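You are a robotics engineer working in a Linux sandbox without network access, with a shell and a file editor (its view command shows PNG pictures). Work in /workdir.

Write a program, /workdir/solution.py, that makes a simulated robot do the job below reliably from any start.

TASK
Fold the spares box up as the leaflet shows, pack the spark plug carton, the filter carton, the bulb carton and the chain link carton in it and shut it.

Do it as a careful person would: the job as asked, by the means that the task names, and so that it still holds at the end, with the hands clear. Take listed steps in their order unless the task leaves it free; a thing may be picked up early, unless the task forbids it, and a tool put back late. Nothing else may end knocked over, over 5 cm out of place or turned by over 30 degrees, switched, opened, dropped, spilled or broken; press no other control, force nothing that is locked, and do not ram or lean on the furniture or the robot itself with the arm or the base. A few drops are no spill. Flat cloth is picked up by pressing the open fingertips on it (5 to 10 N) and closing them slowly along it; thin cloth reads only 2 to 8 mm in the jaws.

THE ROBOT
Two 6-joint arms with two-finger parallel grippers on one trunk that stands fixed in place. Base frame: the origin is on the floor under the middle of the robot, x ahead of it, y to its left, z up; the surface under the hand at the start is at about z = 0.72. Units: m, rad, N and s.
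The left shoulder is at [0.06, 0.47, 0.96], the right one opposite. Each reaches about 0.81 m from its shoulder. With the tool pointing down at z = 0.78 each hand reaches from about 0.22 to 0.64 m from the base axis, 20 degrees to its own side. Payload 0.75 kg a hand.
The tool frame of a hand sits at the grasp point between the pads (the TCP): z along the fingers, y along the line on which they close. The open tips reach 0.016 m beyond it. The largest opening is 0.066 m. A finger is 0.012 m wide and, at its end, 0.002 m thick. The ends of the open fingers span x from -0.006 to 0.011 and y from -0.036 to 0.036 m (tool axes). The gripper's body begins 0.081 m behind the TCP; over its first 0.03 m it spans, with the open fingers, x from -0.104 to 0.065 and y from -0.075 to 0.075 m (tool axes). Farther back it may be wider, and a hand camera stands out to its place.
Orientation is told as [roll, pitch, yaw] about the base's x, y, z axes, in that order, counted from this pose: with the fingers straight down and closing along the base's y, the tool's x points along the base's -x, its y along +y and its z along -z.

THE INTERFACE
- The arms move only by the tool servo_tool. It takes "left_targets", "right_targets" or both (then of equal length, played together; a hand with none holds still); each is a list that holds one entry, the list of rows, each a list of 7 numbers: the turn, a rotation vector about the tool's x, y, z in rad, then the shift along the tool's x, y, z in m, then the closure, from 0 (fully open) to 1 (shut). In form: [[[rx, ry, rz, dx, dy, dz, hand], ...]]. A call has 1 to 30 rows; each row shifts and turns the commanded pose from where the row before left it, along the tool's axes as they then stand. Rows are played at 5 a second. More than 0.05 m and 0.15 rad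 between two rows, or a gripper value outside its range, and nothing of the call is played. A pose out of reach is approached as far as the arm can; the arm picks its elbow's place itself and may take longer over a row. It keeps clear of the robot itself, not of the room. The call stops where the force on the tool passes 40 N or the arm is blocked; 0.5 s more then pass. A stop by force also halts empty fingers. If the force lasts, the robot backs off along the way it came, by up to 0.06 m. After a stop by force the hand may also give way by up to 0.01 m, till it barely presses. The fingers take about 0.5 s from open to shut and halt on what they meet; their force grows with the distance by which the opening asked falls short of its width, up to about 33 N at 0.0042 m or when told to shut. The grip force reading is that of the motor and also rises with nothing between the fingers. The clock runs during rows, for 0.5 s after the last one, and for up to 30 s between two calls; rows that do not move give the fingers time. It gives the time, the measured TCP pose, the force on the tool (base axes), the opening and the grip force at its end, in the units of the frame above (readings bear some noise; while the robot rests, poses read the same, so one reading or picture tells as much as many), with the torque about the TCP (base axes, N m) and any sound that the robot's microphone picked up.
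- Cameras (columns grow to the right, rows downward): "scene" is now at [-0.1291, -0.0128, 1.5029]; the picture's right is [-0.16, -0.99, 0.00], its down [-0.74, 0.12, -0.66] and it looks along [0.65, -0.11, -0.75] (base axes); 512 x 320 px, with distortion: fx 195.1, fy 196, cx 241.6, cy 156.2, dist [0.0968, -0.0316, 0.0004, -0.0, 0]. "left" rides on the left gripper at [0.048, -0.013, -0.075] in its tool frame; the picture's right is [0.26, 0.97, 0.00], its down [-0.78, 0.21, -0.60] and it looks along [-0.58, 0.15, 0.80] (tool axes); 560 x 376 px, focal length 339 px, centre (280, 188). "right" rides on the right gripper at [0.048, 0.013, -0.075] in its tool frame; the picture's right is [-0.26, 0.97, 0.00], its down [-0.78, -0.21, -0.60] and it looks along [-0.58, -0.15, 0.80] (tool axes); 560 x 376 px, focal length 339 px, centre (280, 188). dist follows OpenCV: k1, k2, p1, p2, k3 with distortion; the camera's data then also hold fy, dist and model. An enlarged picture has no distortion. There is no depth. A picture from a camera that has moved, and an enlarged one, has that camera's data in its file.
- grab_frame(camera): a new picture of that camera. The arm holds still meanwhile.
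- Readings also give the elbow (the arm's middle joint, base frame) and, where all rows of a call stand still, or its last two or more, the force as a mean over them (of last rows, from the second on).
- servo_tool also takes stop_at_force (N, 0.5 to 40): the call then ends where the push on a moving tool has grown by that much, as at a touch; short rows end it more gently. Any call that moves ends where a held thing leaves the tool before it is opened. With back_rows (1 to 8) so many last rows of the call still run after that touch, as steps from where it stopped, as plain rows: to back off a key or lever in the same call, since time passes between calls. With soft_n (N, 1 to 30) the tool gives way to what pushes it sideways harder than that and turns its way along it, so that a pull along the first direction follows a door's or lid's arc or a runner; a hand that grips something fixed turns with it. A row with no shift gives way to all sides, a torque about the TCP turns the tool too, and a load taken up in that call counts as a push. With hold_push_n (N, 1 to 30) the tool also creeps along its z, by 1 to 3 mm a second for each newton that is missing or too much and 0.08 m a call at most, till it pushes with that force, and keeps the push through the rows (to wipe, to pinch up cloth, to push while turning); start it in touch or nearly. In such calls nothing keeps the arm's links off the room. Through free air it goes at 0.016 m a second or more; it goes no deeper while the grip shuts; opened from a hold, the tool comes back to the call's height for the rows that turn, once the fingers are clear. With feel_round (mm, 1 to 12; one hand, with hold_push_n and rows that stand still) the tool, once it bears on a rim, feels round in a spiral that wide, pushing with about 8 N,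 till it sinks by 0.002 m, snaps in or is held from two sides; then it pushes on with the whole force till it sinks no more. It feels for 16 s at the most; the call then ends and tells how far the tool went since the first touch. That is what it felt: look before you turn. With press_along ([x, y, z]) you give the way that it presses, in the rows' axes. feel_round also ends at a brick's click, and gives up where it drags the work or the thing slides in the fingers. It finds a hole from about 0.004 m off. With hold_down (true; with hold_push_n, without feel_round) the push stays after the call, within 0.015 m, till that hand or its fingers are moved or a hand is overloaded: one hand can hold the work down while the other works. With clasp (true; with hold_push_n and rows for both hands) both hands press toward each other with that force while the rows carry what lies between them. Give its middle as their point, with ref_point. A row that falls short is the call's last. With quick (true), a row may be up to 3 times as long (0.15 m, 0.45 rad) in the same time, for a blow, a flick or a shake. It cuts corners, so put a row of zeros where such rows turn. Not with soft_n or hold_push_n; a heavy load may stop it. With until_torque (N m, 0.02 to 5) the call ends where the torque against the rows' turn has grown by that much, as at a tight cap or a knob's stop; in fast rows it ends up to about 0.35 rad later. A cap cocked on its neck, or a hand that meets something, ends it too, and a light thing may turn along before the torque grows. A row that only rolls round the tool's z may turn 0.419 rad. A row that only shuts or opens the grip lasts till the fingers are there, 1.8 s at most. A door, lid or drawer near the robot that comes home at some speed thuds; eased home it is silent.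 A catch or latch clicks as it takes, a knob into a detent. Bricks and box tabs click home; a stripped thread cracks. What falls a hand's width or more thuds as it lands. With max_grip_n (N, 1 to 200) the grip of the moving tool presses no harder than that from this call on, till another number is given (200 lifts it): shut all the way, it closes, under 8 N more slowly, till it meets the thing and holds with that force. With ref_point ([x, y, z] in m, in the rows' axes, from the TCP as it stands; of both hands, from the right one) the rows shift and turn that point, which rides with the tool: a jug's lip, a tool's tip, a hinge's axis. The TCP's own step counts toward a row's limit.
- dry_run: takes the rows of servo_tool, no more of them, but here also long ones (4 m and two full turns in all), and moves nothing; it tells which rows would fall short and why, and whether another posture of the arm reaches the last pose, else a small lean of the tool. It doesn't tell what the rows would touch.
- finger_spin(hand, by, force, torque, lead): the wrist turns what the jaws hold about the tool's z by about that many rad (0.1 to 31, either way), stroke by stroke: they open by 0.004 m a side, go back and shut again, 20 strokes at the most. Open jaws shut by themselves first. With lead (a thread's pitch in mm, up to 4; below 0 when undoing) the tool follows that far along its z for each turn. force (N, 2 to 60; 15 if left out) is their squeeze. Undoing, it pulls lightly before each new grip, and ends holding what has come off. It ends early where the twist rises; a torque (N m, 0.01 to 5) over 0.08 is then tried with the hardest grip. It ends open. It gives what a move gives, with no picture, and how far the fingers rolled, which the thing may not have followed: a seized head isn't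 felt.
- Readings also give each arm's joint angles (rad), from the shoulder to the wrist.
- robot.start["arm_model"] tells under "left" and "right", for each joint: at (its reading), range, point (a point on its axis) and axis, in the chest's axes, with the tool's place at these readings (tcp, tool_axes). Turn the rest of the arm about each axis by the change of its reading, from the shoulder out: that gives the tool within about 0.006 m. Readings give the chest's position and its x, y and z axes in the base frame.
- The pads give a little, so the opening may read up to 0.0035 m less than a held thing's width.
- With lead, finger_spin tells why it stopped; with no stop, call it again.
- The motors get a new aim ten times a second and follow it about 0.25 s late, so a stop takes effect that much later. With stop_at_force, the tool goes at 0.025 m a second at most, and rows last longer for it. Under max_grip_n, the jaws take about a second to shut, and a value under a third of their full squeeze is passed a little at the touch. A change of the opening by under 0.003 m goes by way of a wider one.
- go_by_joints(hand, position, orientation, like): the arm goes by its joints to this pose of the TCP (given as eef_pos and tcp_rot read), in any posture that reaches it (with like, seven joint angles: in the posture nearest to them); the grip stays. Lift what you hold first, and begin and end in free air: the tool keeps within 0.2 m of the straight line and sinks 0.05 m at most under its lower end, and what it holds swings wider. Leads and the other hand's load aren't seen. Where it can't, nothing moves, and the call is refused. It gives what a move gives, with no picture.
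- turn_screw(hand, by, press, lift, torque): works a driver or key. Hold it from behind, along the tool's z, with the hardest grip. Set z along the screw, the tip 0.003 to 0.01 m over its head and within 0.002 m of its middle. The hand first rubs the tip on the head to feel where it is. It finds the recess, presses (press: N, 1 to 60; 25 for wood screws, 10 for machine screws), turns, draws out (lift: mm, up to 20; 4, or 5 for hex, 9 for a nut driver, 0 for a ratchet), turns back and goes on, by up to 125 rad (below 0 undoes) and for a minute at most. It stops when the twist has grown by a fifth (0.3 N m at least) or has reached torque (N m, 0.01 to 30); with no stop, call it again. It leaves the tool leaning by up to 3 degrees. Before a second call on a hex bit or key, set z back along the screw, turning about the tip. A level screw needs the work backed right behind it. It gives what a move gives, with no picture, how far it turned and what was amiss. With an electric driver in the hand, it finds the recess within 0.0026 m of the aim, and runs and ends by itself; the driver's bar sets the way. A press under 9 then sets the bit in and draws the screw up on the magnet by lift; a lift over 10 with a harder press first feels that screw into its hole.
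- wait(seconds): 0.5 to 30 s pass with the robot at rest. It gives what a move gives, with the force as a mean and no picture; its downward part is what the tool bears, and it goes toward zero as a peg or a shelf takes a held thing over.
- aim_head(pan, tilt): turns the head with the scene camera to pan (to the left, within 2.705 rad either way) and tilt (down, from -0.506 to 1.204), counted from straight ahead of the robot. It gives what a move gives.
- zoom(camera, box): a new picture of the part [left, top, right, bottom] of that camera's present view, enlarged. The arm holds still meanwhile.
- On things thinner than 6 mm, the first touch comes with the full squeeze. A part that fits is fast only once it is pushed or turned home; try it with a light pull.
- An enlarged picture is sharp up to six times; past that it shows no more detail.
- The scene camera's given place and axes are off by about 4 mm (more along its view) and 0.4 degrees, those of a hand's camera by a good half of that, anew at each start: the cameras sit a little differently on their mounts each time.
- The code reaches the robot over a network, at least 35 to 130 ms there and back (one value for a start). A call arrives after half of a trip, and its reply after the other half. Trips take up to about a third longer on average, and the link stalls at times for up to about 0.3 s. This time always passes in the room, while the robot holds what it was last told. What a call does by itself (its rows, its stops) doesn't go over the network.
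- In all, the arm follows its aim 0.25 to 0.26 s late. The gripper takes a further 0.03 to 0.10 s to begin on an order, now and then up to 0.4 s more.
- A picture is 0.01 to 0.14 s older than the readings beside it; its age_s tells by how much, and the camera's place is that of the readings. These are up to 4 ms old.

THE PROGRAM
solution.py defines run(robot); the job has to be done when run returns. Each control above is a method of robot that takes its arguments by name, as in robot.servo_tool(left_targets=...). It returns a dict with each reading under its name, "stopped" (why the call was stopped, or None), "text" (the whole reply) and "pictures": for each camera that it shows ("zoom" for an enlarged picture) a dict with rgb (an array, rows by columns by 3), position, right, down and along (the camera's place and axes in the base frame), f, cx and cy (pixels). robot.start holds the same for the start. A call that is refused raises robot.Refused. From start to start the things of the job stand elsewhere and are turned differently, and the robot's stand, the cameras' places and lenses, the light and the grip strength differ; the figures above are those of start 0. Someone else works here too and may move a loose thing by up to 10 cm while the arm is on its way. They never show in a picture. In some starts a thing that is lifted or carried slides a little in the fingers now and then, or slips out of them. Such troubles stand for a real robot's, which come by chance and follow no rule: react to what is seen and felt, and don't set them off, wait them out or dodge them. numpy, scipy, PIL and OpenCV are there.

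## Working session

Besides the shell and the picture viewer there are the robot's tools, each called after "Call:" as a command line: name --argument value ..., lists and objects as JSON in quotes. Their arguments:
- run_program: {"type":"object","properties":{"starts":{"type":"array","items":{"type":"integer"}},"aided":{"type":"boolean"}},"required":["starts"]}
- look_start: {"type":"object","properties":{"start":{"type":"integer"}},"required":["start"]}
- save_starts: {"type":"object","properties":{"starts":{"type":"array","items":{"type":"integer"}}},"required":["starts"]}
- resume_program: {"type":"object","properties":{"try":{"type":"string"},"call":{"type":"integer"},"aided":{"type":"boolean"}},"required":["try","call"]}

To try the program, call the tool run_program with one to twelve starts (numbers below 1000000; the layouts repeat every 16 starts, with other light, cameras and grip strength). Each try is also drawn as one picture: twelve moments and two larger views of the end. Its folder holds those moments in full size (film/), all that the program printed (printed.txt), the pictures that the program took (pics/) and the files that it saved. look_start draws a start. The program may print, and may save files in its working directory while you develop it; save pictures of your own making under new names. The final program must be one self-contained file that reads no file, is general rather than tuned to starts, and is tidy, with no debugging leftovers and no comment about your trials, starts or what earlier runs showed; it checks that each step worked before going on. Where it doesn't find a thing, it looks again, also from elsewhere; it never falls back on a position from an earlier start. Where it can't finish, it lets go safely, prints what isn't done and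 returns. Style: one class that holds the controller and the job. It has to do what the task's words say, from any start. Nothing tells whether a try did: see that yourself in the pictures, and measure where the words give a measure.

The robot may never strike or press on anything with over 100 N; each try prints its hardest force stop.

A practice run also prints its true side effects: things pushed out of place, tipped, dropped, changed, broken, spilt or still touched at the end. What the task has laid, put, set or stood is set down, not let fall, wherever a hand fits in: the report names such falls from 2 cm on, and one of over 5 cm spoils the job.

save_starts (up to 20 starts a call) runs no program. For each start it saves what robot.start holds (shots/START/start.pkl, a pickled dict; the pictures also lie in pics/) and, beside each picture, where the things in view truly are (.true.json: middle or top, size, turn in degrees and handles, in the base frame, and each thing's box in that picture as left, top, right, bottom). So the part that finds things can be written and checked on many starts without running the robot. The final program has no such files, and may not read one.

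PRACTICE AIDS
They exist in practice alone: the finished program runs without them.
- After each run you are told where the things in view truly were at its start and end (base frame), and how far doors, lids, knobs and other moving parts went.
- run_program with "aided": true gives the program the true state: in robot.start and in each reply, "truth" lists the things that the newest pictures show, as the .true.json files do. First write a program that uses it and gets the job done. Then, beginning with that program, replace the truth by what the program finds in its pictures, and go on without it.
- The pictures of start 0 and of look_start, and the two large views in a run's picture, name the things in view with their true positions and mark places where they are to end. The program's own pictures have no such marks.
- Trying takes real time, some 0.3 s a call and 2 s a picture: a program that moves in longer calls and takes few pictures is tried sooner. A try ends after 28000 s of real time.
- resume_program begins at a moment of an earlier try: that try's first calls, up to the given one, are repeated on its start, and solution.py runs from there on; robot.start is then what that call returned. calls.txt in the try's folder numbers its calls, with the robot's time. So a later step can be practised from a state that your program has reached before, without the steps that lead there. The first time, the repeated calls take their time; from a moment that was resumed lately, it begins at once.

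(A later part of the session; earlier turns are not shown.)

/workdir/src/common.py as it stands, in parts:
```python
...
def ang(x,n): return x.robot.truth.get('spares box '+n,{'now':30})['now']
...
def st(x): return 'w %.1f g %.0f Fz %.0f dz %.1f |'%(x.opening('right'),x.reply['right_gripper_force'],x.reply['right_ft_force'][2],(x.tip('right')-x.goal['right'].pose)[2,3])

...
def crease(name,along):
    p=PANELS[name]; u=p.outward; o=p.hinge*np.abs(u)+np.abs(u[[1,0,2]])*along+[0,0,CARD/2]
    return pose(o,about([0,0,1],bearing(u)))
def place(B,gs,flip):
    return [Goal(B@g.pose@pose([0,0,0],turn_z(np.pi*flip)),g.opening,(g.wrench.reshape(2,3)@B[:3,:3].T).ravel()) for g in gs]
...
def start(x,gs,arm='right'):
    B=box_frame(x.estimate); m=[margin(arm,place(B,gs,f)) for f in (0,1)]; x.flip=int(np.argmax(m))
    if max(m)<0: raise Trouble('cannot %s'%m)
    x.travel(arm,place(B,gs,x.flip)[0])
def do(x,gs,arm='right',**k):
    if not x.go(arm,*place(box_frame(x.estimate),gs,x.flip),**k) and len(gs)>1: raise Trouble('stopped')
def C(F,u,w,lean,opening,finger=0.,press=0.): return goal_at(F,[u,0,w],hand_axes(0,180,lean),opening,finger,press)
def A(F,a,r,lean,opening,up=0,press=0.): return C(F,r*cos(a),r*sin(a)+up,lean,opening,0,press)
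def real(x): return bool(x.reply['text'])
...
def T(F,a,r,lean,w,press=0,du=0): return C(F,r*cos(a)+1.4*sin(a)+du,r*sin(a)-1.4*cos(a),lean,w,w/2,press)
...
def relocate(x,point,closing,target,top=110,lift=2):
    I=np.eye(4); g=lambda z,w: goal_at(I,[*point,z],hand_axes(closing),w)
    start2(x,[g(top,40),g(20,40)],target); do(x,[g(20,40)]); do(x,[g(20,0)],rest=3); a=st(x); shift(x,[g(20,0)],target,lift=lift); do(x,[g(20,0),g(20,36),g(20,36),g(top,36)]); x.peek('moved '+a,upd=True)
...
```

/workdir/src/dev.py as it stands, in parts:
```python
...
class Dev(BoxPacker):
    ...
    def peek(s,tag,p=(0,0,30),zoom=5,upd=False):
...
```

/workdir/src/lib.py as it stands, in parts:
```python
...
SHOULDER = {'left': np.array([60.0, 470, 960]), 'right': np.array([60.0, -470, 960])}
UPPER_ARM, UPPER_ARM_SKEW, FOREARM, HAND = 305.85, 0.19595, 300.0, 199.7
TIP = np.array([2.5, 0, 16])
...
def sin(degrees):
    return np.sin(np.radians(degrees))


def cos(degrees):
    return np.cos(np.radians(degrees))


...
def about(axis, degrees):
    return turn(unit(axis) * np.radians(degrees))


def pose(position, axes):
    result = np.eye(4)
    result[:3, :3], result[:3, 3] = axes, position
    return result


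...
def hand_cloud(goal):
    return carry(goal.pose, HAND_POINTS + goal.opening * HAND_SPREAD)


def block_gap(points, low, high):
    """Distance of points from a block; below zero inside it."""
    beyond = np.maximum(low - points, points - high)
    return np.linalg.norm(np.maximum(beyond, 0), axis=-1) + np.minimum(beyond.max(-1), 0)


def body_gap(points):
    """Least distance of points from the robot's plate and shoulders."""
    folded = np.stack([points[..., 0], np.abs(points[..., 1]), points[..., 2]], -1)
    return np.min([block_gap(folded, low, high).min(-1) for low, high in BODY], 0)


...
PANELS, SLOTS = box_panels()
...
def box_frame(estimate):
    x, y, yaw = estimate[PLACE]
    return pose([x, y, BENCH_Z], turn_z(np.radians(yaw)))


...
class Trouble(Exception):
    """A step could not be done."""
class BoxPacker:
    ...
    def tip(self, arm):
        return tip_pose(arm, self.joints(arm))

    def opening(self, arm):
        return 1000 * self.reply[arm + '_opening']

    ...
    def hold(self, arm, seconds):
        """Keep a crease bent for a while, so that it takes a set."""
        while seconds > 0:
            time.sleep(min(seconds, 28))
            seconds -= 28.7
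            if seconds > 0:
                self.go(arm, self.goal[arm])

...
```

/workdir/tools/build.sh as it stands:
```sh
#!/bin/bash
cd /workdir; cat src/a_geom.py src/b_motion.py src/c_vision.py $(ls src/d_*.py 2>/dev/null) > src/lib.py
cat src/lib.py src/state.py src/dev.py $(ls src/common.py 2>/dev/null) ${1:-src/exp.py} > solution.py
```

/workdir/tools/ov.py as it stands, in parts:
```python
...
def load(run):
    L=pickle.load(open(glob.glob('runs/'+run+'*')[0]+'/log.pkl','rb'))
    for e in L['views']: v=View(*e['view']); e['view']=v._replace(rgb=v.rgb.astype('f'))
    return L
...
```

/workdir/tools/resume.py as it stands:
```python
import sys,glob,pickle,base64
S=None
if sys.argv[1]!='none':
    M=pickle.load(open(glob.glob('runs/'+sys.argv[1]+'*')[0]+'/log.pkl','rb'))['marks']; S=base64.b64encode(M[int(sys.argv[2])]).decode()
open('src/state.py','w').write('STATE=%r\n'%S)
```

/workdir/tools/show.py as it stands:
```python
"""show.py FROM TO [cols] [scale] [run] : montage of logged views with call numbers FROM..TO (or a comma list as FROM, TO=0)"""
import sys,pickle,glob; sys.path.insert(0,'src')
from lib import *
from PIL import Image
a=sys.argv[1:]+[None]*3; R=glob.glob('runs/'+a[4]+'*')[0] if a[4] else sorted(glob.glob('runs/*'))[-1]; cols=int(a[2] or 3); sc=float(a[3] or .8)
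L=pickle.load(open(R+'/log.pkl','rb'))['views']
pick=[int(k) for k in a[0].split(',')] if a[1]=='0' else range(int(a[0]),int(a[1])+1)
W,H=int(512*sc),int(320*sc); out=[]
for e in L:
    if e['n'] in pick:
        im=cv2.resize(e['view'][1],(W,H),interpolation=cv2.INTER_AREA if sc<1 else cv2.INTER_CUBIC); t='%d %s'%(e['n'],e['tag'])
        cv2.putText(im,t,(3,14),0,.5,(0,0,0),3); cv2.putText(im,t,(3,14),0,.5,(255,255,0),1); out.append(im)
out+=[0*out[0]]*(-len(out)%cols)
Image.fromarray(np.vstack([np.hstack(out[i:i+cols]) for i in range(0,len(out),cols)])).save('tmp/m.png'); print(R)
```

Call:
resume_program --try "030_start15" --call 150 --aided true

```text
start 15: the program ran to its end; ended at 485 s after 14 calls; force stops 0; side effects: kit box front is still touched; kit box inner is still touched; picture: runs/033_start15/film.png
truly, at the start (base frame, m): spares box middle [0.487, -0.185, 0.721], turned 144.0 degrees; spark plug carton middle [0.494, 0.061, 0.731], turned -153.0 degrees; spares box inside top [0.486, -0.187, 0.723], turned 144.0 degrees; filter carton middle [0.563, 0.143, 0.731], turned 45.0 degrees; bulb carton middle [0.716, 0.28, 0.73], turned 124.0 degrees; chain link carton middle [0.64, 0.278, 0.729], turned 122.0 degrees; spares box right side middle [0.398, -0.12, 0.721], turned to 0.0 degrees (shut 90.0, open 0.0); spares box right back ear middle [0.342, -0.197, 0.721], turned to 0.0 degrees (shut 90.0, open 0.0); spares box right front ear middle [0.456, -0.042, 0.721], turned to -0.0 degrees (shut 90.0, open 0.0); spares box right lid wing middle [0.294, -0.279, 0.721], turned to 0.0 degrees (shut 90.0, open 0.0); spares box back wall middle [0.43, -0.263, 0.721], turned to -0.0 degrees (shut 90.0, open 0.0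); spares box front wall middle [0.544, -0.108, 0.721], turned to -0.0 degrees (shut 90.0, open 0.0); spares box wall top middle [0.56, -0.086, 0.721], turned to -0.0 degrees (shut 90.0, open 0.0); spares box lid middle [0.376, -0.335, 0.721], turned to -0.0 degrees (shut 90.0, open 0.0); spares box inner wall middle [0.576, -0.065, 0.721], turned to -0.0 degrees (shut 90.0, open 0.0); spares box left side middle [0.576, -0.251, 0.721], turned to 0.0 degrees (shut 90.0, open 0.0)
truly, at the end (base frame, m): spares box middle [0.338, -0.306, 0.722], turned 46.0 degrees; spark plug carton middle [0.494, 0.061, 0.731], turned -153.0 degrees; spares box inside top [0.337, -0.305, 0.723], turned 46.0 degrees; filter carton middle [0.563, 0.143, 0.731], turned 45.0 degrees; bulb carton middle [0.716, 0.28, 0.73], turned 124.0 degrees; chain link carton middle [0.64, 0.278, 0.729], turned 122.0 degrees; spares box inner wall middle [0.38, -0.347, 0.75], turned to 92.7 degrees (shut 90.0, open 0.0); spares box front wall middle [0.39, -0.357, 0.746], turned to 88.2 degrees (shut 90.0, open 0.0); spares box wall top middle [0.388, -0.355, 0.771], turned to 68.1 degrees (shut 90.0, open 0.0); spares box right front ear middle [0.428, -0.312, 0.747], turned to 89.5 degrees (shut 90.0, open 0.0); spares box left front ear middle [0.347, -0.395, 0.747], turned to 89.5 degrees (shut 90.0, open 0.0); spares box right side middle [0.399, -0.244, 0.746], turned to 88.3 degrees (shut 90.0, open 0.0); spares box left side middle [0.278, -0.369, 0.746], turned to 88.3 degrees (shut 90.0, open 0.0); spares box right back ear middle [0.328, -0.211, 0.746], turned to 77.8 degrees (shut 90.0, open 0.0); spares box left back ear middle [0.245, -0.3, 0.746], turned to 83.6 degrees (shut 90.0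, open 0.0); spares box back wall middle [0.27, -0.239, 0.722], turned to 0.0 degrees (shut 90.0, open 0.0)
truly, parts that move: spares box right side turns from 90 (shut) to 0 (open) degrees: 0 at the start, 0 to 89.9 on the way, 88.3 at the end; spares box right back ear turns from 90 (shut) to 0 (open) degrees: 0 at the start, 0 to 78.2 on the way, 77.8 at the end; spares box right front ear turns from 90 (shut) to 0 (open) degrees: -0 at the start, -0 to 89.9 on the way, 89.5 at the end; spares box right lid wing turns from 90 (shut) to 0 (open) degrees: 0 at the start, 0 to 0 on the way, 0 at the end; spares box back wall turns from 90 (shut) to 0 (open) degrees: -0 at the start, -1 to 0.1 on the way, 0 at the end; spares box front wall turns from 90 (shut) to 0 (open) degrees: -0 at the start, -0 to 90.4 on the way, 88.2 at the end; spares box wall top turns from 90 (shut) to 0 (open) degrees: -0 at the start, -0 to 95.9 on the way, 68.1 at the end; spares box lid turns from 90 (shut) to 0 (open) degrees: -0 at the start, -0.1 to -0 on the way, -0 at the end
# 152 deep w 28.3 g 2 Fz 4 dz -0.7 | moved [-0.7  0.7  0. ] tilt 0 fw=88 iw=61 lbe=84 lfe=90 ls=90 rbe=78 rfe=90 rs=90 wt=93
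# 154 close w 8.2 g 29 Fz 5 dz -0.6 | moved [-1.2  5.7  0. ] tilt 0 fw=90 iw=108 lbe=84 lfe=90 ls=88 rbe=78 rfe=90 rs=88 wt=72
# 156 out w 8.2 g 31 Fz 2 dz -2.2 | moved [-2.7  4.3  0. ] tilt 7 bw=-1 fw=90 iw=108 lbe=84 lfe=90 ls=88 rbe=78 rfe=90 rs=88 wt=72
# 158 open w 22.1 g 0 Fz -4 dz -1.8 | moved [-1.4  1.5 -1. ] tilt 0 fw=90 iw=106 lbe=84 lfe=90 ls=88 rbe=78 rfe=90 rs=88 wt=73
# 160 close w 8.9 g 33 Fz 0 dz -1.1 | moved [-1.3  4.3 -1. ] tilt 0 fw=90 iw=107 lbe=84 lfe=90 ls=89 rbe=78 rfe=90 rs=89 wt=73
# 162 out w 8.2 g 33 Fz 2 dz -2.2 | moved [-2.7  4.3  0. ] tilt 5 bw=-1 fw=90 iw=112 lbe=84 lfe=90 ls=89 rbe=78 rfe=90 rs=88 wt=68
# 164 open w 24.5 g 1 Fz 0 dz -2.1 | moved [-2.3 -4.9 -1. ] tilt 0 fw=88 iw=93 lbe=84 lfe=90 ls=88 rbe=78 rfe=90 rs=88 wt=68
```

```bash
cd /workdir
python3 tools/show.py 18 21 2 1.2 026; python3 - <<'E'
import json,glob
for n in (15,6):
  for t in json.load(open(glob.glob(f'/workdir/shots/{n}/pics/*scene.true.json')[0]))['things']:
    if 'leaflet' in t['name'] or 'carton' in t['name']: print({k:v for k,v in t.items() if k!='box'})
E
cat tools/maps.py tools/ov.py
```

```text
runs/026_start15
{'name': 'spark plug carton', 'centre': [0.494, 0.061, 0.731], 'size': [0.085, 0.024, 0.022], 'yaw': -153.0, 'tilt': 0, 'foot_top_z': [0.72, 0.742]}
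{'name': 'filter carton', 'centre': [0.563, 0.143, 0.731], 'size': [0.06, 0.032, 0.022], 'yaw': 45.0, 'tilt': 0, 'foot_top_z': [0.72, 0.742]}
{'name': 'bulb carton', 'centre': [0.716, 0.28, 0.73], 'size': [0.045, 0.028, 0.02], 'yaw': 124.0, 'tilt': 0, 'foot_top_z': [0.72, 0.74]}
{'name': 'chain link carton', 'centre': [0.64, 0.278, 0.729], 'size': [0.04, 0.03, 0.018], 'yaw': 122.0, 'tilt': 0, 'foot_top_z': [0.72, 0.738]}
{'name': 'spark plug carton', 'centre': [0.312, 0.063, 0.731], 'size': [0.085, 0.024, 0.022], 'yaw': -61.0, 'tilt': 0, 'foot_top_z': [0.72, 0.742]}
{'name': 'filter carton', 'centre': [0.419, 0.124, 0.731], 'size': [0.06, 0.032, 0.022], 'yaw': 42.0, 'tilt': 0, 'foot_top_z': [0.72, 0.742]}
{'name': 'bulb carton', 'centre': [0.505, 0.262, 0.73], 'size': [0.045, 0.028, 0.02], 'yaw': -142.0, 'tilt': 0, 'foot_top_z': [0.72, 0.74]}
{'name': 'chain link carton', 'centre': [0.425, 0.223, 0.729], 'size': [0.04, 0.03, 0.018], 'yaw': -63.0, 'tilt': 0, 'foot_top_z': [0.72, 0.738]}
{'name': 'box leaflet', 'centre': [0.613, 0.09, 0.853], 'size': [0.42, 0.193, 0.265], 'yaw': -138.0, 'tilt': 0, 'foot_top_z': [0.72, 0.985]}
import sys,json,glob; sys.path.insert(0,'src')
from kin import *
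from PIL import Image
def proj(c,P):
    d=P-c['position']; z=d@c['along']; x=d@c['right']/z; y=d@c['down']/z; r2=x*x+y*y; k=1+c['dist'][0]*r2+c['dist'][1]*r2*r2
    return c['cx']+c['f']*x*k-.5, c['cy']+c['fy']*y*k-.5
S=380; out=[]
for s in range(16):
    c=pickle.load(open(f'shots/{s}/start.pkl','rb'))['pictures']['scene']
    ys,xs=np.meshgrid(0.5-np.arange(int(1.15*S))/S,0.85-np.arange(int(.75*S))/S)
    u,v=proj(c,np.stack([xs,ys,0*xs+.72],-1)); im=cv2.remap(c['rgb'],u.astype('f'),v.astype('f'),cv2.INTER_CUBIC)
    px=lambda x,y:(int((.5-y)*S),int((.85-x)*S))
    for r in (.6,.7): cv2.circle(im,px(.06,.47),int(r*S),(255,0,0),1)
    cv2.circle(im,px(.06,-.47),int(.6*S),(0,0,255),1)
    for x in np.arange(.2,.85,.1):
        for y in np.arange(-.6,.5,.1): cv2.circle(im,px(x,y),2 if abs(y)<.01 else 1,(0,255,0),-1)
    cv2.putText(im,str(s),(5,20),0,.7,(255,255,0),2); out.append(im)
    X=np.arange(.05,.3,.001); u,v=proj(c,np.stack([X,0*X-.2,0*X+.833],-1)); g=cv2.remap(c['rgb'].astype('f'),u[None].astype('f'),v[None].astype('f'),1)[0,:,0]; print(s,X[np.argmax(np.diff(g))].round(3),end='; ')
Image.fromarray(np.vstack([np.hstack(out[i:i+4]) for i in range(0,16,4)])).save('tmp/m.png')
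import sys,pickle,glob; sys.path.insert(0,'src'); sys.path.insert(0,'tools')
from mock import *
from PIL import Image
np.set_printoptions(precision=1, suppress=True, linewidth=200)
def load(run):
    L=pickle.load(open(glob.glob('runs/'+run+'*')[0]+'/log.pkl','rb'))
    for e in L['views']: v=View(*e['view']); e['view']=v._replace(rgb=v.rgb.astype('f'))
    return L
def draw(v,est,sc=2,w=None):
    im=cv2.resize(v.rgb.astype('uint8'),None,fx=sc,fy=sc,interpolation=cv2.INTER_CUBIC); C=camera_pose(v,est)
    px=lambda P:np.clip((project(v,C,P)+.5)*sc*16-8,-1e6,1e6).astype(np.int32)
    for F,p in zip(panel_frames(est),PANELS.values()):
        for a,b in zip(p.outline,np.roll(p.outline,1,0)):
            P=carry(F,np.linspace(a,b,12)+[0,0,1.4]); P=P[(P-C[:3,3])@C[:3,2]>10]
            if len(P)>1: cv2.polylines(im,[px(P)],False,(0,80,255),1,cv2.LINE_AA,4)
    for a in (w or {}):
        T=tip_pose(a,v.joints[a]+est[OFFSETS[a]])
        for s in (1,-1): cv2.polylines(im,[px(carry(T,[[-5,s*w[a]/2,0],[5,s*w[a]/2,0],[5,s*(w[a]/2+2),0],[-5,s*(w[a]/2+2),0]]))],True,(0,255,0),1,cv2.LINE_AA,4)
    return im
```

View /workdir/tmp/m.png

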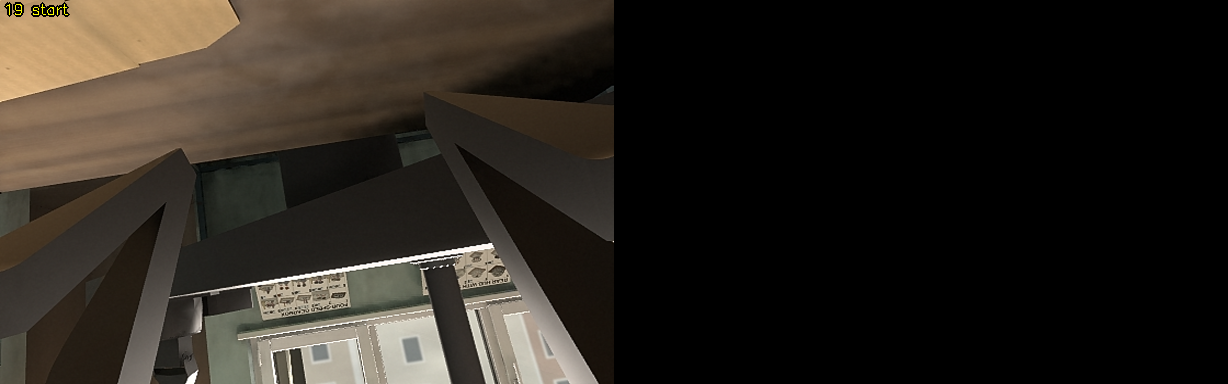

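```bash
cd /workdir && cat >> src/common.py <<'E'
def hinged(name,a):
    p=PANELS[name]; R=about([p.outward[1],-p.outward[0],0],a); return pose(p.hinge-R@p.hinge,R)
def pitch(x,top,rest,hold=10):
    F=crease('front',0); M=lambda w,z: C(F,-3.5,z,0,w); P=lambda a,w=0,z=22: place(hinged('back',-a),[M(w,z)],0)[0]
    up=[P(a) for a in np.linspace(0,top,int(top/10)+2)]
    start(x,[M(40,110)]+up); do(x,[M(40,22)]); do(x,[M(0,22)],rest=3); a=st(x); do(x,up,speed=80); x.hold('right',hold); x.peek('pitched '+a+st(x),(0,70,30),4)
    do(x,up[::-1],speed=80); do(x,[M(40,22),M(40,22),M(40,110)]); x.peek('pitch done',(0,70,30),4,upd=True)
E
cat > src/exp.py <<'E'
def experiment(x):
    F=crease('front',0); P=F[:3,3]+[0,0,30]
    def go(n,*g,**k): do(x,list(g),speed=50,rest=2); x.peek(n+' '+st(x),P,7,**k)
    M=lambda w,z,l=0,u=-9,p=0: C(F,u,z,l,w,0,p)
    go('in',M(0,11,0),M(0,10,7,-9,5))
    go('open',M(0,11,0),M(30,11),M(30,70),upd=True)
    go('press',M(0,62,0,-5),M(0,52,0,-5),M(0,51,0,-5,22))
    go('up',M(0,110,0,-5),upd=True)
    pitch(x,28,12)
E
python3 tools/resume.py 033 154; tools/build.sh; python3 tools/mock.py 15
```

```text
t 27.8 []
left [-0.24, -0.23, 1.98, -0.0, 1.4, -0.24] [-0.24, -0.23, 1.98, -0.0, 1.4, -0.24]
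right [0.37, 0.19, 2.05, -0.79, 0.5, -0.5] [0.75, 0.46, 2.23, -0.0, 0.87, 0.46]
```

Call:
resume_program --try "033_start15" --call 154 --aided true

```text
start 15: the program ran to its end; ended at 503 s after 16 calls; force stops 0; side effects: none; picture: runs/034_start15/film.png
truly, at the start (base frame, m): spares box middle [0.487, -0.185, 0.721], turned 144.0 degrees; spark plug carton middle [0.494, 0.061, 0.731], turned -153.0 degrees; spares box inside top [0.486, -0.187, 0.723], turned 144.0 degrees; filter carton middle [0.563, 0.143, 0.731], turned 45.0 degrees; bulb carton middle [0.716, 0.28, 0.73], turned 124.0 degrees; chain link carton middle [0.64, 0.278, 0.729], turned 122.0 degrees; spares box right side middle [0.398, -0.12, 0.721], turned to 0.0 degrees (shut 90.0, open 0.0); spares box right back ear middle [0.342, -0.197, 0.721], turned to 0.0 degrees (shut 90.0, open 0.0); spares box right front ear middle [0.456, -0.042, 0.721], turned to -0.0 degrees (shut 90.0, open 0.0); spares box right lid wing middle [0.294, -0.279, 0.721], turned to 0.0 degrees (shut 90.0, open 0.0); spares box back wall middle [0.43, -0.263, 0.721], turned to -0.0 degrees (shut 90.0, open 0.0); spares box front wall middle [0.544, -0.108, 0.721], turned to -0.0 degrees (shut 90.0, open 0.0); spares box wall top middle [0.56, -0.086, 0.721], turned to -0.0 degrees (shut 90.0, open 0.0); spares box lid middle [0.376, -0.335, 0.721], turned to -0.0 degrees (shut 90.0, open 0.0); spares box inner wall middle [0.576, -0.065, 0.721], turned to -0.0 degrees (shut 90.0, open 0.0); spares box left side middle [0.576, -0.251, 0.721], turned to 0.0 degrees (shut 90.0, open 0.0)
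truly, at the end (base frame, m): spares box middle [0.331, -0.302, 0.721], turned 47.0 degrees; spark plug carton middle [0.494, 0.061, 0.731], turned -153.0 degrees; spares box inside top [0.33, -0.301, 0.723], turned 47.0 degrees; filter carton middle [0.563, 0.143, 0.731], turned 45.0 degrees; bulb carton middle [0.716, 0.28, 0.73], turned 124.0 degrees; chain link carton middle [0.64, 0.278, 0.729], turned 122.0 degrees; spares box wall top middle [0.381, -0.349, 0.77], turned to 81.2 degrees (shut 90.0, open 0.0); spares box inner wall middle [0.378, -0.346, 0.747], turned to 97.8 degrees (shut 90.0, open 0.0); spares box front wall middle [0.384, -0.351, 0.746], turned to 89.5 degrees (shut 90.0, open 0.0); spares box right front ear middle [0.421, -0.306, 0.746], turned to 89.6 degrees (shut 90.0, open 0.0); spares box left front ear middle [0.342, -0.391, 0.746], turned to 89.6 degrees (shut 90.0, open 0.0); spares box right side middle [0.391, -0.238, 0.746], turned to 89.0 degrees (shut 90.0, open 0.0); spares box left side middle [0.272, -0.365, 0.746], turned to 89.0 degrees (shut 90.0, open 0.0); spares box left back ear middle [0.238, -0.297, 0.746], turned to 83.6 degrees (shut 90.0, open 0.0); spares box right back ear middle [0.319, -0.207, 0.746], turned to 78.0 degrees (shut 90.0, open 0.0); spares box back wall middle [0.261, -0.236, 0.723], turned to 3.6 degrees (shut 90.0, open 0.0)
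truly, parts that move: spares box right side turns from 90 (shut) to 0 (open) degrees: 0 at the start, 0 to 89.9 on the way, 89 at the end; spares box right back ear turns from 90 (shut) to 0 (open) degrees: 0 at the start, 0 to 78.2 on the way, 78 at the end; spares box right front ear turns from 90 (shut) to 0 (open) degrees: -0 at the start, -0 to 90 on the way, 89.6 at the end; spares box right lid wing turns from 90 (shut) to 0 (open) degrees: 0 at the start, 0 to 0.6 on the way, 0.6 at the end; spares box back wall turns from 90 (shut) to 0 (open) degrees: -0 at the start, -0.4 to 17.1 on the way, 3.6 at the end; spares box front wall turns from 90 (shut) to 0 (open) degrees: -0 at the start, -0 to 90.5 on the way, 89.5 at the end; spares box wall top turns from 90 (shut) to 0 (open) degrees: -0 at the start, -0 to 95.9 on the way, 81.2 at the end; spares box lid turns from 90 (shut) to 0 (open) degrees: -0 at the start, -0.4 to 8.1 on the way, -0.4 at the end
   SOUND ['heard: click, click']
# 156 in w 9.1 g 33 Fz 2 dz 0.6 | moved [ 0.1  2.8 -1. ] tilt 0 fw=90 iw=101 lbe=84 lfe=90 ls=89 rbe=78 rfe=90 rs=89 wt=80
# 158 open w 29.8 g 0 Fz -5 dz -2.4 | moved [-2.   3.6  0. ] tilt 0 fw=90 iw=100 lbe=84 lfe=90 ls=89 rbe=78 rfe=90 rs=89 wt=79
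# 160 press w 0.0 g 23 Fz 21 dz -0.8 | moved [0. 0. 0.] tilt 0 fw=90 iw=97 lbe=84 lfe=90 ls=89 rbe=78 rfe=90 rs=89 wt=82
# 162 up w 0.0 g 23 Fz -4 dz -2.0 | moved [-1.4  0.   0. ] tilt 0 fw=89 iw=96 lbe=84 lfe=90 ls=89 rbe=78 rfe=90 rs=89 wt=83
# 167 pitched w 8.4 g 33 Fz 3 dz -2.4 |w 8.4 g 33 Fz -2 dz -0.9 | moved [ 1.7  9.8 -1. ] tilt 25 bw=17 fw=90 iw=97 lbe=84 lfe=90 ls=89 l=8 rbe=78 rs=89 wt=84
# 170 pitch done moved [-0.7 -0.7  0. ] tilt 0 bw=4 fw=90 iw=98 lbe=84 lfe=90 ls=89 rbe=78 rfe=90 rs=89 wt=81
```

```bash
cd /workdir
cat >> src/common.py <<'E'
def solve_all(arm, tips):
    axes = tips[..., :3, :3]
    wrist = tips[..., :3, 3] - axes @ (TIP + [0, 0, HAND]) - SHOULDER[arm]
    bend = np.arccos(np.clip(((wrist ** 2).sum(-1) - UPPER_ARM ** 2 - FOREARM ** 2) / (2 * UPPER_ARM * FOREARM), -1, 1))
    waist = np.arctan2(wrist[..., 1], wrist[..., 0])
    pitch = (np.arctan2(np.hypot(wrist[..., 0], wrist[..., 1]), wrist[..., 2]) + bend - np.arctan2(FOREARM * np.sin(bend), UPPER_ARM + FOREARM * np.cos(bend)))
    c, s, cp, sp = (f(a)[..., None] for a in (waist, pitch) for f in (np.cos, np.sin))
    out, y = c * axes[..., 0, :] + s * axes[..., 1, :], c * axes[..., 1, :] - s * axes[..., 0, :]
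    x, z = cp * out - sp * axes[..., 2, :], sp * out + cp * axes[..., 2, :]
    return np.stack([waist, pitch - bend - UPPER_ARM_SKEW, bend + UPPER_ARM_SKEW, np.arctan2(y[..., 2], x[..., 2]), np.arccos(np.clip(z[..., 2], -1, 1)), np.arctan2(z[..., 1], -z[..., 0])], -1)
def edge(x,name,along,L,b,top=146,a1=0,d=12,l=-50,hold=12):
    F=crease(name,along); Fb=hinged('back',b)@F; r=L-d; g=90+l
    def Lw(a,w,dz=0,dd=0): return C(Fb,L*cos(a)+(d-dd)*sin(l),L*sin(a)-(d-dd)*cos(l)-1.4+dz,l,w,w/2)
    come=[Lw(0,36,90,35),Lw(0,36,-2,35),Lw(0,36,-10,6)]
    shut=[Lw(a,d*np.tan(np.radians(g-a))+k) for a,k in ((0,14),(0,4),(g/2,3))]+[A(Fb,g,r,l,0)]
    roll=[A(F,a,r,a-90,0,0,3) for a in np.linspace(g+8,top,7)]
    push=[T(F,top,r,top-90,10,7),T(F,top+4,r,45,14,8),T(F,top+10,r,30,18,9),T(F,top+16,r,15,20,9),T(F,a1,r,-3,20,11)] if a1 else []
    rest=.62*(a1 or top)-4.3
    if a1: off=[T(F,150,r,0,30,3),T(F,135,r,0,30,0,6),T(F,115,r,0,40,0,14),T(F,90,r+15,0,50,0,14),T(F,90,r+90,0,50,0,14)]
    else: off=[A(F,a,r,a-90,0) for a in (130,110,rest)]+[A(Fb,rest,r,rest-90,0),A(Fb,rest,r,rest-90,30),A(Fb,rest,r,rest-90,30),A(Fb,rest,r+70,rest-90,30)]
    if x is None: return come+shut+roll+push+off
    start(x,come+shut+roll+push+off); do(x,come,speed=100); do(x,shut,speed=40,rest=3); x.peek('edge grip '+st(x),Fb[:3,3])
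    if real(x) and not 1<x.opening('right')<8: raise Trouble('grip')
    do(x,roll,speed=60)
    if a1: x.peek('rolled '+st(x),F[:3,3]); do(x,push,speed=55,rest=1)
    x.hold('right',hold); x.peek('held '+st(x),F[:3,3]); do(x,off,speed=70); x.peek('released',(0,120,20),3.5,upd=True)
def pitch(x,top,hold=12,press=5):
    F=crease('front',0); M=lambda w,z: C(F,-3.5,z,0,w); P=lambda a,p: place(hinged('back',-a),[M(0,22)],0)[0]._replace(wrench=np.r_[0,0,-p,0,0,0.])
    up=[P(a,press) for a in np.linspace(0,top,int(top/10)+2)]
    if x is None: return [M(40,110)]+up
    start(x,[M(40,110)]+up); do(x,[M(40,22)]); do(x,[M(0,22)],rest=3); a=st(x); do(x,up,speed=80); x.hold('right',hold); x.peek('pitched '+a+st(x),(0,70,30),3.5)
    do(x,[g._replace(wrench=g.wrench/2) for g in up[::-1]],speed=80); do(x,[M(40,22),M(40,22),M(40,110)]); x.peek('pitch done',(0,70,30),3.5,upd=True)
def close(x,b0,d=26,hold=15):
    Lf=lambda b1,b2: hinged('back',b1)@hinged('lid',b2)@crease('tuck',0)
    def H(b1,b2,w=0,P=0,u=-d): return C(Lf(b1,b2),u,18.5,-90,w,0,P)
    def Ap(b1,b2,l,w,P): return C(Lf(b1,b2),-d,-1.4,l-b1-b2,w,w/2,P)
    come=[H(b0,0,64,0,40),H(b0,0,64)]; roll=[H(*b,0,3) for b in ((b0+8,2),(70,6),(84,15),(88,25),(89,35),(89,48),(89,62))]
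    push=[Ap(89,63,61,58,2),Ap(89,68,35,60,2),Ap(89,74,20,60,2),Ap(89,82,15,60,3),Ap(90,90,10,60,6)]
    off=[Ap(90,85,10,60,0),Ap(90,70,0,60,0),C(Lf(90,70),-d,-70,-160,60,30)]
    if x is None: return come+roll+push+off
    start(x,come+roll+push+off); do(x,come,speed=100); do(x,[H(b0,0)],rest=3); x.peek('lid grip '+st(x),(0,70,60),3.5)
    for g in (roll[:5],roll[5:],push[:3],push[3:]): do(x,g,speed=60); x.peek('lid '+st(x),(0,20,50),4.5)
    x.hold('right',hold); do(x,off,speed=40); x.peek('lid left',(0,20,50),4.5,upd=True)
E
cat > tools/where.py <<'E'
"""where.py LAYOUT 'expr;expr' [lid] : feasible box poses for op goal lists"""
import sys; sys.path.insert(0,'src')
from lib import *
exec(open('src/common.py').read())
W={15:(589,(568,10)),6:(474,(392,158))}[int(sys.argv[1])]; n=np.array([.7146,-.6995,0]); LF=pose([*W[1],720],about([0,0,1],43.7))
P=np.array([(x,y,a) for x in range(220,600,20) for y in range(-520,60,20) for a in range(-40,300,10)],float)
B=np.array([box_frame(p) for p in P])
def leaf(p): return block_gap((p-LF[:3,3])@LF[:3,:3],[0,-190,0],[420,0,265]).min(-1)
out=np.array([(s*x,y,0) for s in (1,-1) for x,y in ((90,-75),(90,0),(90,70),(90,160),(122,170),(122,230),(70,292),(0,292),(0,-75))])
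mv=lambda B,p: np.einsum('nij,mj->nmi',B[:,:3,:3],np.array(p,float))+B[:,None,:3,3]
def ok(gs,lid):
    sup=[(s*70,y,0) for s in (1,-1) for y in ((10,250) if lid else (-60,60))]; d=mv(B,sup)@n; m=np.minimum(W[0]-d.max(1),d.min(1)-W[0]+400); m=np.minimum(m,leaf(mv(B,out))-20)
    R=[]
    for f in (0,1):
        G=place(np.eye(4),gs,f); q=solve_all('right',B[:,None]@np.array([g.pose for g in G]))
        e=np.minimum(m,100*np.minimum(q-[-3,-1.8,.5,-2.2,.3,-3],[3,1.2,2.9,2.2,2.1,3]-q).min((1,2))); k=np.flatnonzero(e>0)
        if len(k): c=mv(B[k],np.vstack([hand_cloud(g)[::2] for g in G])); e[k]=np.minimum(e[k],np.minimum(body_gap(c)-22,leaf(c)-20))
        R.append(e)
    return np.max(R,0)
for ex in sys.argv[2].split(';'):
    e=ok(eval(ex),'edge' in ex or 'pitch' in ex); print(ex,(e>5).sum())
    print('  ',' '.join('%d:(%d,%d)%d/%d'%(a,*P[k][e[k].argmax()][:2],e[k].max(),(e[k]>5).sum()) for a in range(-40,300,20) for k in [P[:,2]==a] if e[k].max()>5))
E
for L in 15 6; do python3 tools/where.py $L "edge(None,('wing',1),199,39.4,12);edge(None,('wing',-1),199,39.4,12);edge(None,'tuck',0,38.7,12,146,172);pitch(None,88);close(None,51)"; done
```

```text
edge(None,('wing',1),199,39.4,12) 186
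   -40:(220,-340)27/52 -20:(280,-440)10/5 100:(500,-240)7/1 120:(540,-160)22/9 140:(540,-140)14/2 240:(240,-200)9/4 260:(240,-220)13/9 280:(240,-280)18/14
edge(None,('wing',-1),199,39.4,12) 252
   -40:(320,-400)10/9 80:(540,-220)10/9 100:(520,-180)22/36 120:(520,-160)33/43 140:(460,-160)17/21 280:(220,-300)10/3
edge(None,'tuck',0,38.7,12,146,172) 491
   0:(320,-400)10/9 20:(400,-360)17/10 40:(500,-300)23/13 160:(460,-100)13/16 180:(380,-80)24/53 200:(320,-100)30/66 220:(260,-100)36/66 240:(220,-180)21/15
pitch(None,88) 493
   0:(300,-460)9/10 20:(360,-400)22/28 40:(460,-320)34/50 60:(520,-260)25/17 80:(520,-240)14/3 160:(400,-160)10/16 180:(360,-100)28/57 200:(320,-80)37/40 220:(320,-100)26/34
close(None,51) 781
   -20:(320,-380)5/1 0:(320,-340)18/24 20:(340,-320)35/50 40:(400,-280)32/76 60:(380,-300)20/35 160:(340,-320)22/17 180:(300,-340)43/63 200:(340,-300)44/58 220:(380,-200)33/63
edge(None,('wing',1),199,39.4,12) 25
   -40:(220,-300)25/19
edge(None,('wing',-1),199,39.4,12) 10
   100:(460,-120)7/1 120:(460,-100)6/1 140:(460,-60)7/1
edge(None,'tuck',0,38.7,12,146,172) 118
   180:(320,0)16/18 200:(240,0)24/21 220:(220,-40)27/20 240:(220,-60)9/2
pitch(None,88) 31
   40:(440,-200)10/7 60:(500,-140)10/1 180:(300,-20)9/7 200:(280,0)11/2 220:(300,20)7/1
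close(None,51) 135
   20:(280,-240)12/3 40:(360,-180)21/15 60:(380,-160)12/9 180:(280,-220)17/10 200:(320,-200)21/9 220:(380,-160)23/23
```

```bash
cd /workdir && cat > src/exp.py <<'E'
def experiment(x):
    relocate(x,[-86.6,0],0,[400,-290,47]); pitch(x,40,4,7); b=ang(x,'back wall') if real(x) else 14
    relocate(x,[-86.6,20],0,[540,-160,120]); edge(x,('wing',1),199,39.4,b); b=ang(x,'back wall') if real(x) else 14
    edge(x,('wing',-1),199,39.4,b)
E
python3 tools/resume.py 034 162; tools/build.sh; python3 tools/mock.py 15
```

```text
t 100.39999999999999 []
left [-0.24, -0.23, 1.98, -0.0, 1.4, -0.24] [-0.24, -0.23, 1.98, -0.0, 1.4, -0.24]
right [-0.04, -0.11, 0.94, -1.01, 0.36, -1.14] [1.19, 0.97, 2.53, 1.06, 1.88, 1.18]
```

Call:
resume_program --try "034_start15" --call 162 --aided true

```text
start 15: the program ran to its end; ended at 586 s after 36 calls; force stops 0; side effects: none; picture: runs/035_start15/film.png
truly, at the start (base frame, m): spares box middle [0.487, -0.185, 0.721], turned 144.0 degrees; spark plug carton middle [0.494, 0.061, 0.731], turned -153.0 degrees; spares box inside top [0.486, -0.187, 0.723], turned 144.0 degrees; filter carton middle [0.563, 0.143, 0.731], turned 45.0 degrees; bulb carton middle [0.716, 0.28, 0.73], turned 124.0 degrees; chain link carton middle [0.64, 0.278, 0.729], turned 122.0 degrees; spares box right side middle [0.398, -0.12, 0.721], turned to 0.0 degrees (shut 90.0, open 0.0); spares box right back ear middle [0.342, -0.197, 0.721], turned to 0.0 degrees (shut 90.0, open 0.0); spares box right front ear middle [0.456, -0.042, 0.721], turned to -0.0 degrees (shut 90.0, open 0.0); spares box right lid wing middle [0.294, -0.279, 0.721], turned to 0.0 degrees (shut 90.0, open 0.0); spares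 box back wall middle [0.43, -0.263, 0.721], turned to -0.0 degrees (shut 90.0, open 0.0); spares box front wall middle [0.544, -0.108, 0.721], turned to -0.0 degrees (shut 90.0, open 0.0); spares box wall top middle [0.56, -0.086, 0.721], turned to -0.0 degrees (shut 90.0, open 0.0); spares box lid middle [0.376, -0.335, 0.721], turned to -0.0 degrees (shut 90.0, open 0.0); spares box inner wall middle [0.576, -0.065, 0.721], turned to -0.0 degrees (shut 90.0, open 0.0); spares box left side middle [0.576, -0.251, 0.721], turned to 0.0 degrees (shut 90.0, open 0.0)
truly, at the end (base frame, m): spares box middle [0.547, -0.165, 0.721], turned 120.0 degrees; spark plug carton middle [0.494, 0.061, 0.731], turned -153.0 degrees; spares box inside top [0.546, -0.165, 0.723], turned 120.0 degrees; filter carton middle [0.563, 0.143, 0.731], turned 45.0 degrees; bulb carton middle [0.716, 0.28, 0.73], turned 124.0 degrees; chain link carton middle [0.64, 0.278, 0.729], turned 122.0 degrees; spares box left lid wing middle [0.425, -0.329, 0.749], turned to 86.7 degrees (shut 90.0, open 0.0); spares box lid middle [0.386, -0.256, 0.731], turned to -0.4 degrees (shut 90.0, open 0.0); spares box left back ear middle [0.515, -0.252, 0.746], turned to 83.6 degrees (shut 90.0, open 0.0); spares box lid flap middle [0.311, -0.299, 0.737], turned to 0.3 degrees (shut 90.0, open 0.0); spares box back wall middle [0.464, -0.212, 0.723], turned to 4.7 degrees (shut 90.0, open 0.0); spares box right lid wing middle [0.343, -0.185, 0.749], turned to 87.3 degrees (shut 90.0, open 0.0); spares box right back ear middle [0.453, -0.148, 0.746], turned to 78.5 degrees (shut 90.0, open 0.0); spares box left side middle [0.59, -0.24, 0.746], turned to 89.5 degrees (shut 90.0, open 0.0); spares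 box right side middle [0.504, -0.089, 0.746], turned to 88.8 degrees (shut 90.0, open 0.0); spares box left front ear middle [0.635, -0.181, 0.746], turned to 89.6 degrees (shut 90.0, open 0.0)
truly, parts that move: spares box right side turns from 90 (shut) to 0 (open) degrees: 0 at the start, 0 to 89.9 on the way, 88.8 at the end; spares box right back ear turns from 90 (shut) to 0 (open) degrees: 0 at the start, 0 to 79.7 on the way, 78.5 at the end; spares box right front ear turns from 90 (shut) to 0 (open) degrees: -0 at the start, -0 to 90 on the way, 89.6 at the end; spares box right lid wing turns from 90 (shut) to 0 (open) degrees: 0 at the start, 0 to 147.7 on the way, 87.3 at the end; spares box back wall turns from 90 (shut) to 0 (open) degrees: -0 at the start, -0.4 to 21 on the way, 4.7 at the end; spares box front wall turns from 90 (shut) to 0 (open) degrees: -0 at the start, -0 to 90.5 on the way, 89.5 at the end; spares box wall top turns from 90 (shut) to 0 (open) degrees: -0 at the start, -0 to 95.9 on the way, 79.6 at the end; spares box lid turns from 90 (shut) to 0 (open) degrees: -0 at the start, -1 to 11.9 on the way, -0.4 at the end
# 168 moved w 1.9 g 33 Fz 3 dz -2.1 | moved [ 0.  -0.1 -0.1] tilt 0 fw=89 iw=96 lbe=84 lfe=90 ls=89 rbe=78 rfe=90 rs=89 wt=83
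# 173 pitched w 8.4 g 33 Fz 3 dz -2.1 |w 9.1 g 34 Fz 5 dz -4.1 | moved [-0.5 24.  -1.1] tilt 33 bw=21 fw=90 iw=96 lbe=84 ls=89 l=12 rbe=80 rlw=1 rs=89 wt=85
# 176 pitch done moved [-0.6  0.6 -0.1] tilt 0 bw=5 fw=90 iw=99 lbe=84 lfe=90 ls=89 rbe=79 rfe=90 rs=89 wt=80
# 182 moved w 1.9 g 33 Fz 4 dz -2.7 | moved [-2.3  0.1 -0.1] tilt 0 bw=5 fw=90 iw=99 lbe=84 ls=90 l=-1 rbe=79 rs=89 wt=80
# 186 edge grip w 2.2 g 33 Fz -4 dz -1.7 | moved [-2.9 -3.   1. ] tilt 3 bw=4 iw=99 lbe=84 ls=90 l=2 rbe=79 rlw=35 rs=89 wt=80
# 188 held w 1.9 g 34 Fz 11 dz 1.6 | moved [-0.3 -4.5  0. ] tilt 4 bw=4 iw=99 lbe=84 ls=90 rbe=79 rlw=148 rs=89
# 190 released moved [-2.  -3.5 -1. ] tilt 0 bw=5 lbe=84 ls=90 rbe=79 rlw=87 rs=89 wt=80
# 194 edge grip w 6.0 g 16 Fz -5 dz -2.5 | moved [ 2.6 -1.5 -1. ] tilt 4 bw=4 iw=99 lbe=84 llw=13 ls=90 l=1 rbe=78 rlw=87 rs=89
# 196 held w 1.9 g 33 Fz 11 dz 1.6 | moved [-2.3 -2.1 -1. ] tilt 4 bw=4 iw=99 lbe=84 llw=147 ls=90 rbe=78 rlw=87 rs=89
# 198 released moved [-0.5 -0.9  1. ] tilt 0 bw=5 lbe=84 llw=87 ls=90 rbe=78 rlw=87 rs=89 wt=80
```

```bash
cd /workdir
cat > src/exp.py <<'E'
def experiment(x):
    relocate(x,[-86.6,0],0,[500,-300,40]); edge(x,'tuck',0,38.7,4.5,146,172)
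    relocate(x,[-86.6,0],0,[460,-320,40]); pitch(x,88); b=ang(x,'back wall')+ang(x,'lid') if real(x) else 50
    close(x,b)
E
python3 tools/resume.py 035 198; tools/build.sh; python3 tools/mock.py 15
```

```text
t 116.20000000000002 []
left [-0.24, -0.23, 1.98, -0.0, 1.4, -0.24] [-0.24, -0.23, 1.98, -0.0, 1.4, -0.24]
right [-0.04, 0.18, 0.68, -1.28, 0.58, -0.94] [1.29, 1.08, 2.12, 0.99, 1.82, 1.12]
```

Call:
resume_program --try "035_start15" --call 198 --aided true

```text
start 15: the program ran to its end; ended at 706 s after 44 calls; force stops 0; side effects: none; picture: runs/036_start15/film.png
truly, at the start (base frame, m): spares box middle [0.487, -0.185, 0.721], turned 144.0 degrees; spark plug carton middle [0.494, 0.061, 0.731], turned -153.0 degrees; spares box inside top [0.486, -0.187, 0.723], turned 144.0 degrees; filter carton middle [0.563, 0.143, 0.731], turned 45.0 degrees; bulb carton middle [0.716, 0.28, 0.73], turned 124.0 degrees; chain link carton middle [0.64, 0.278, 0.729], turned 122.0 degrees; spares box right side middle [0.398, -0.12, 0.721], turned to 0.0 degrees (shut 90.0, open 0.0); spares box right back ear middle [0.342, -0.197, 0.721], turned to 0.0 degrees (shut 90.0, open 0.0); spares box right front ear middle [0.456, -0.042, 0.721], turned to -0.0 degrees (shut 90.0, open 0.0); spares box right lid wing middle [0.294, -0.279, 0.721], turned to 0.0 degrees (shut 90.0, open 0.0); spares box back wall middle [0.43, -0.263, 0.721], turned to -0.0 degrees (shut 90.0, open 0.0); spares box front wall middle [0.544, -0.108, 0.721], turned to -0.0 degrees (shut 90.0, open 0.0); spares box wall top middle [0.56, -0.086, 0.721], turned to -0.0 degrees (shut 90.0, open 0.0); spares box lid middle [0.376, -0.335, 0.721], turned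 to -0.0 degrees (shut 90.0, open 0.0); spares box inner wall middle [0.576, -0.065, 0.721], turned to -0.0 degrees (shut 90.0, open 0.0); spares box left side middle [0.576, -0.251, 0.721], turned to 0.0 degrees (shut 90.0, open 0.0)
truly, at the end (base frame, m): spares box middle [0.51, -0.395, 0.721], turned 40.0 degrees; spark plug carton middle [0.494, 0.061, 0.731], turned -153.0 degrees; spares box inside top [0.509, -0.394, 0.723], turned 40.0 degrees; filter carton middle [0.563, 0.143, 0.731], turned 45.0 degrees; bulb carton middle [0.716, 0.28, 0.73], turned 124.0 degrees; chain link carton middle [0.64, 0.278, 0.729], turned 122.0 degrees; spares box lid middle [0.408, -0.273, 0.795], turned to 7.3 degrees (shut 90.0, open 0.0); spares box right lid wing middle [0.479, -0.228, 0.81], turned to 87.2 degrees (shut 90.0, open 0.0); spares box lid flap middle [0.388, -0.248, 0.851], turned to 103.8 degrees (shut 90.0, open 0.0); spares box right back ear middle [0.511, -0.302, 0.746], turned to 84.0 degrees (shut 90.0, open 0.0); spares box left lid wing middle [0.351, -0.334, 0.81], turned to 86.7 degrees (shut 90.0, open 0.0); spares box back wall middle [0.452, -0.325, 0.736], turned to 35.8 degrees (shut 90.0, open 0.0); spares box left back ear middle [0.419, -0.379, 0.746], turned to 84.8 degrees (shut 90.0, open 0.0); spares box wall top middle [0.554, -0.448, 0.77], turned to 78.0 degrees (shut 90.0, open 0.0); spares box right side middle [0.577, -0.339, 0.746], turned to 88.8 degrees (shut 90.0, open 0.0); spares box left side middle [0.444, -0.451, 0.746], turned to 89.4 degrees (shut 90.0, open 0.0)
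truly, parts that move: spares box right side turns from 90 (shut) to 0 (open) degrees: 0 at the start, 0 to 88.9 on the way, 88.8 at the end; spares box right back ear turns from 90 (shut) to 0 (open) degrees: 0 at the start, 0 to 89 on the way, 84 at the end; spares box right front ear turns from 90 (shut) to 0 (open) degrees: -0 at the start, -0 to 90 on the way, 89.6 at the end; spares box right lid wing turns from 90 (shut) to 0 (open) degrees: 0 at the start, 0 to 147.7 on the way, 87.2 at the end; spares box back wall turns from 90 (shut) to 0 (open) degrees: -0 at the start, -0.1 to 83.1 on the way, 35.8 at the end; spares box front wall turns from 90 (shut) to 0 (open) degrees: -0 at the start, -0 to 90.5 on the way, 89.5 at the end; spares box wall top turns from 90 (shut) to 0 (open) degrees: -0 at the start, -0 to 84.9 on the way, 78 at the end; spares box lid turns from 90 (shut) to 0 (open) degrees: -0 at the start, -1 to 13.2 on the way, 7.3 at the end
# 204 moved w 1.9 g 33 Fz 2 dz -0.2 | moved [ 0.1 -0.1 -0.1] tilt 0 bw=5 fw=90 iw=99 lbe=84 ls=90 rbe=78 rfe=90 rs=89 wt=80
# 208 edge grip w 1.9 g 33 Fz -4 dz -1.3 | moved [-0.7  0.5 -0.1] tilt 1 bw=4 iw=99 lbe=84 llw=87 ls=90 l=2 lf=37 rbe=78 rlw=87 rs=89
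# 210 rolled w 1.9 g 34 Fz 5 dz -1.9 | moved [-2.4 -4.6 -0.1] tilt 5 bw=5 iw=99 lbe=84 llw=87 ls=90 lf=145 rbe=78 rlw=87 rs=89
# 212 held w 20.4 g 1 Fz 10 dz -0.9 | moved [-2.9 -6.8 -0.1] tilt 5 bw=5 iw=99 lbe=84 llw=87 ls=90 lf=172 rbe=78 rlw=87 rs=89
# 214 released moved [-2.9 -6.8 -0.1] tilt 0 bw=5 lbe=84 llw=87 ls=90 lf=104 rbe=78 rlw=87 rs=89 wt=80
# 220 moved w 1.9 g 33 Fz 5 dz -4.5 | moved [-1.4 -0.2 -0.1] tilt 0 bw=5 fw=90 iw=99 lbe=84 lfe=90 ls=90 rbe=78 rfe=90 rs=89 wt=80
# 225 pitched w 8.4 g 33 Fz 3 dz -2.6 |w 8.9 g 33 Fz 11 dz 1.3 | moved [ 1.5 79.6 -1. ] tilt 83 bw=83 fw=90 iw=100 lbe=89 ls=89 l=7 rbe=89 rlw=87 rs=89 wt=80
# 228 pitch done moved [-1.3 -1.5  0. ] tilt 0 bw=37 fw=90 iw=101 lbe=85 ls=89 l=7 rbe=84 rfe=90 rs=89 wt=78
# 232 lid grip w 0.0 g 24 Fz 3 dz -2.5 | moved [ -6. -85.   0.] tilt 0 bw=36 lbe=85 llw=87 ls=89 l=8 lf=104 rbe=84 rlw=87 rs=89 wt=78
# 234 lid w 0.0 g 25 Fz 1 dz -3.1 | moved [ -6. -85.   0.] tilt 0 bw=36 lbe=85 llw=87 ls=89 l=8 lf=104 rbe=84 rlw=87 rs=89 wt=78
# 236 lid w 0.0 g 25 Fz 2 dz -2.4 | moved [ -6. -85.   0.] tilt 0 bw=36 fw=90 iw=101 lbe=85 ls=89 l=8 rbe=84 rlw=87 rs=89 wt=78
# 238 lid w 59.8 g 0 Fz -3 dz -3.8 | moved [ -6. -85.   0.] tilt 0 bw=36 fw=90 iw=101 lbe=85 ls=89 l=7 rbe=84 rfe=90 rs=89 wt=78
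# 240 lid w 59.8 g 0 Fz -3 dz -5.9 | moved [ -6. -85.   0.] tilt 0 bw=36 fw=90 iw=101 lbe=85 ls=89 l=7 rbe=84 rlw=87 rs=89 wt=78
# 242 lid left moved [ -6. -85.   0.] tilt 0 bw=36 lbe=85 llw=87 ls=89 l=7 lf=104 rbe=84 rlw=87 rs=89 wt=78
```

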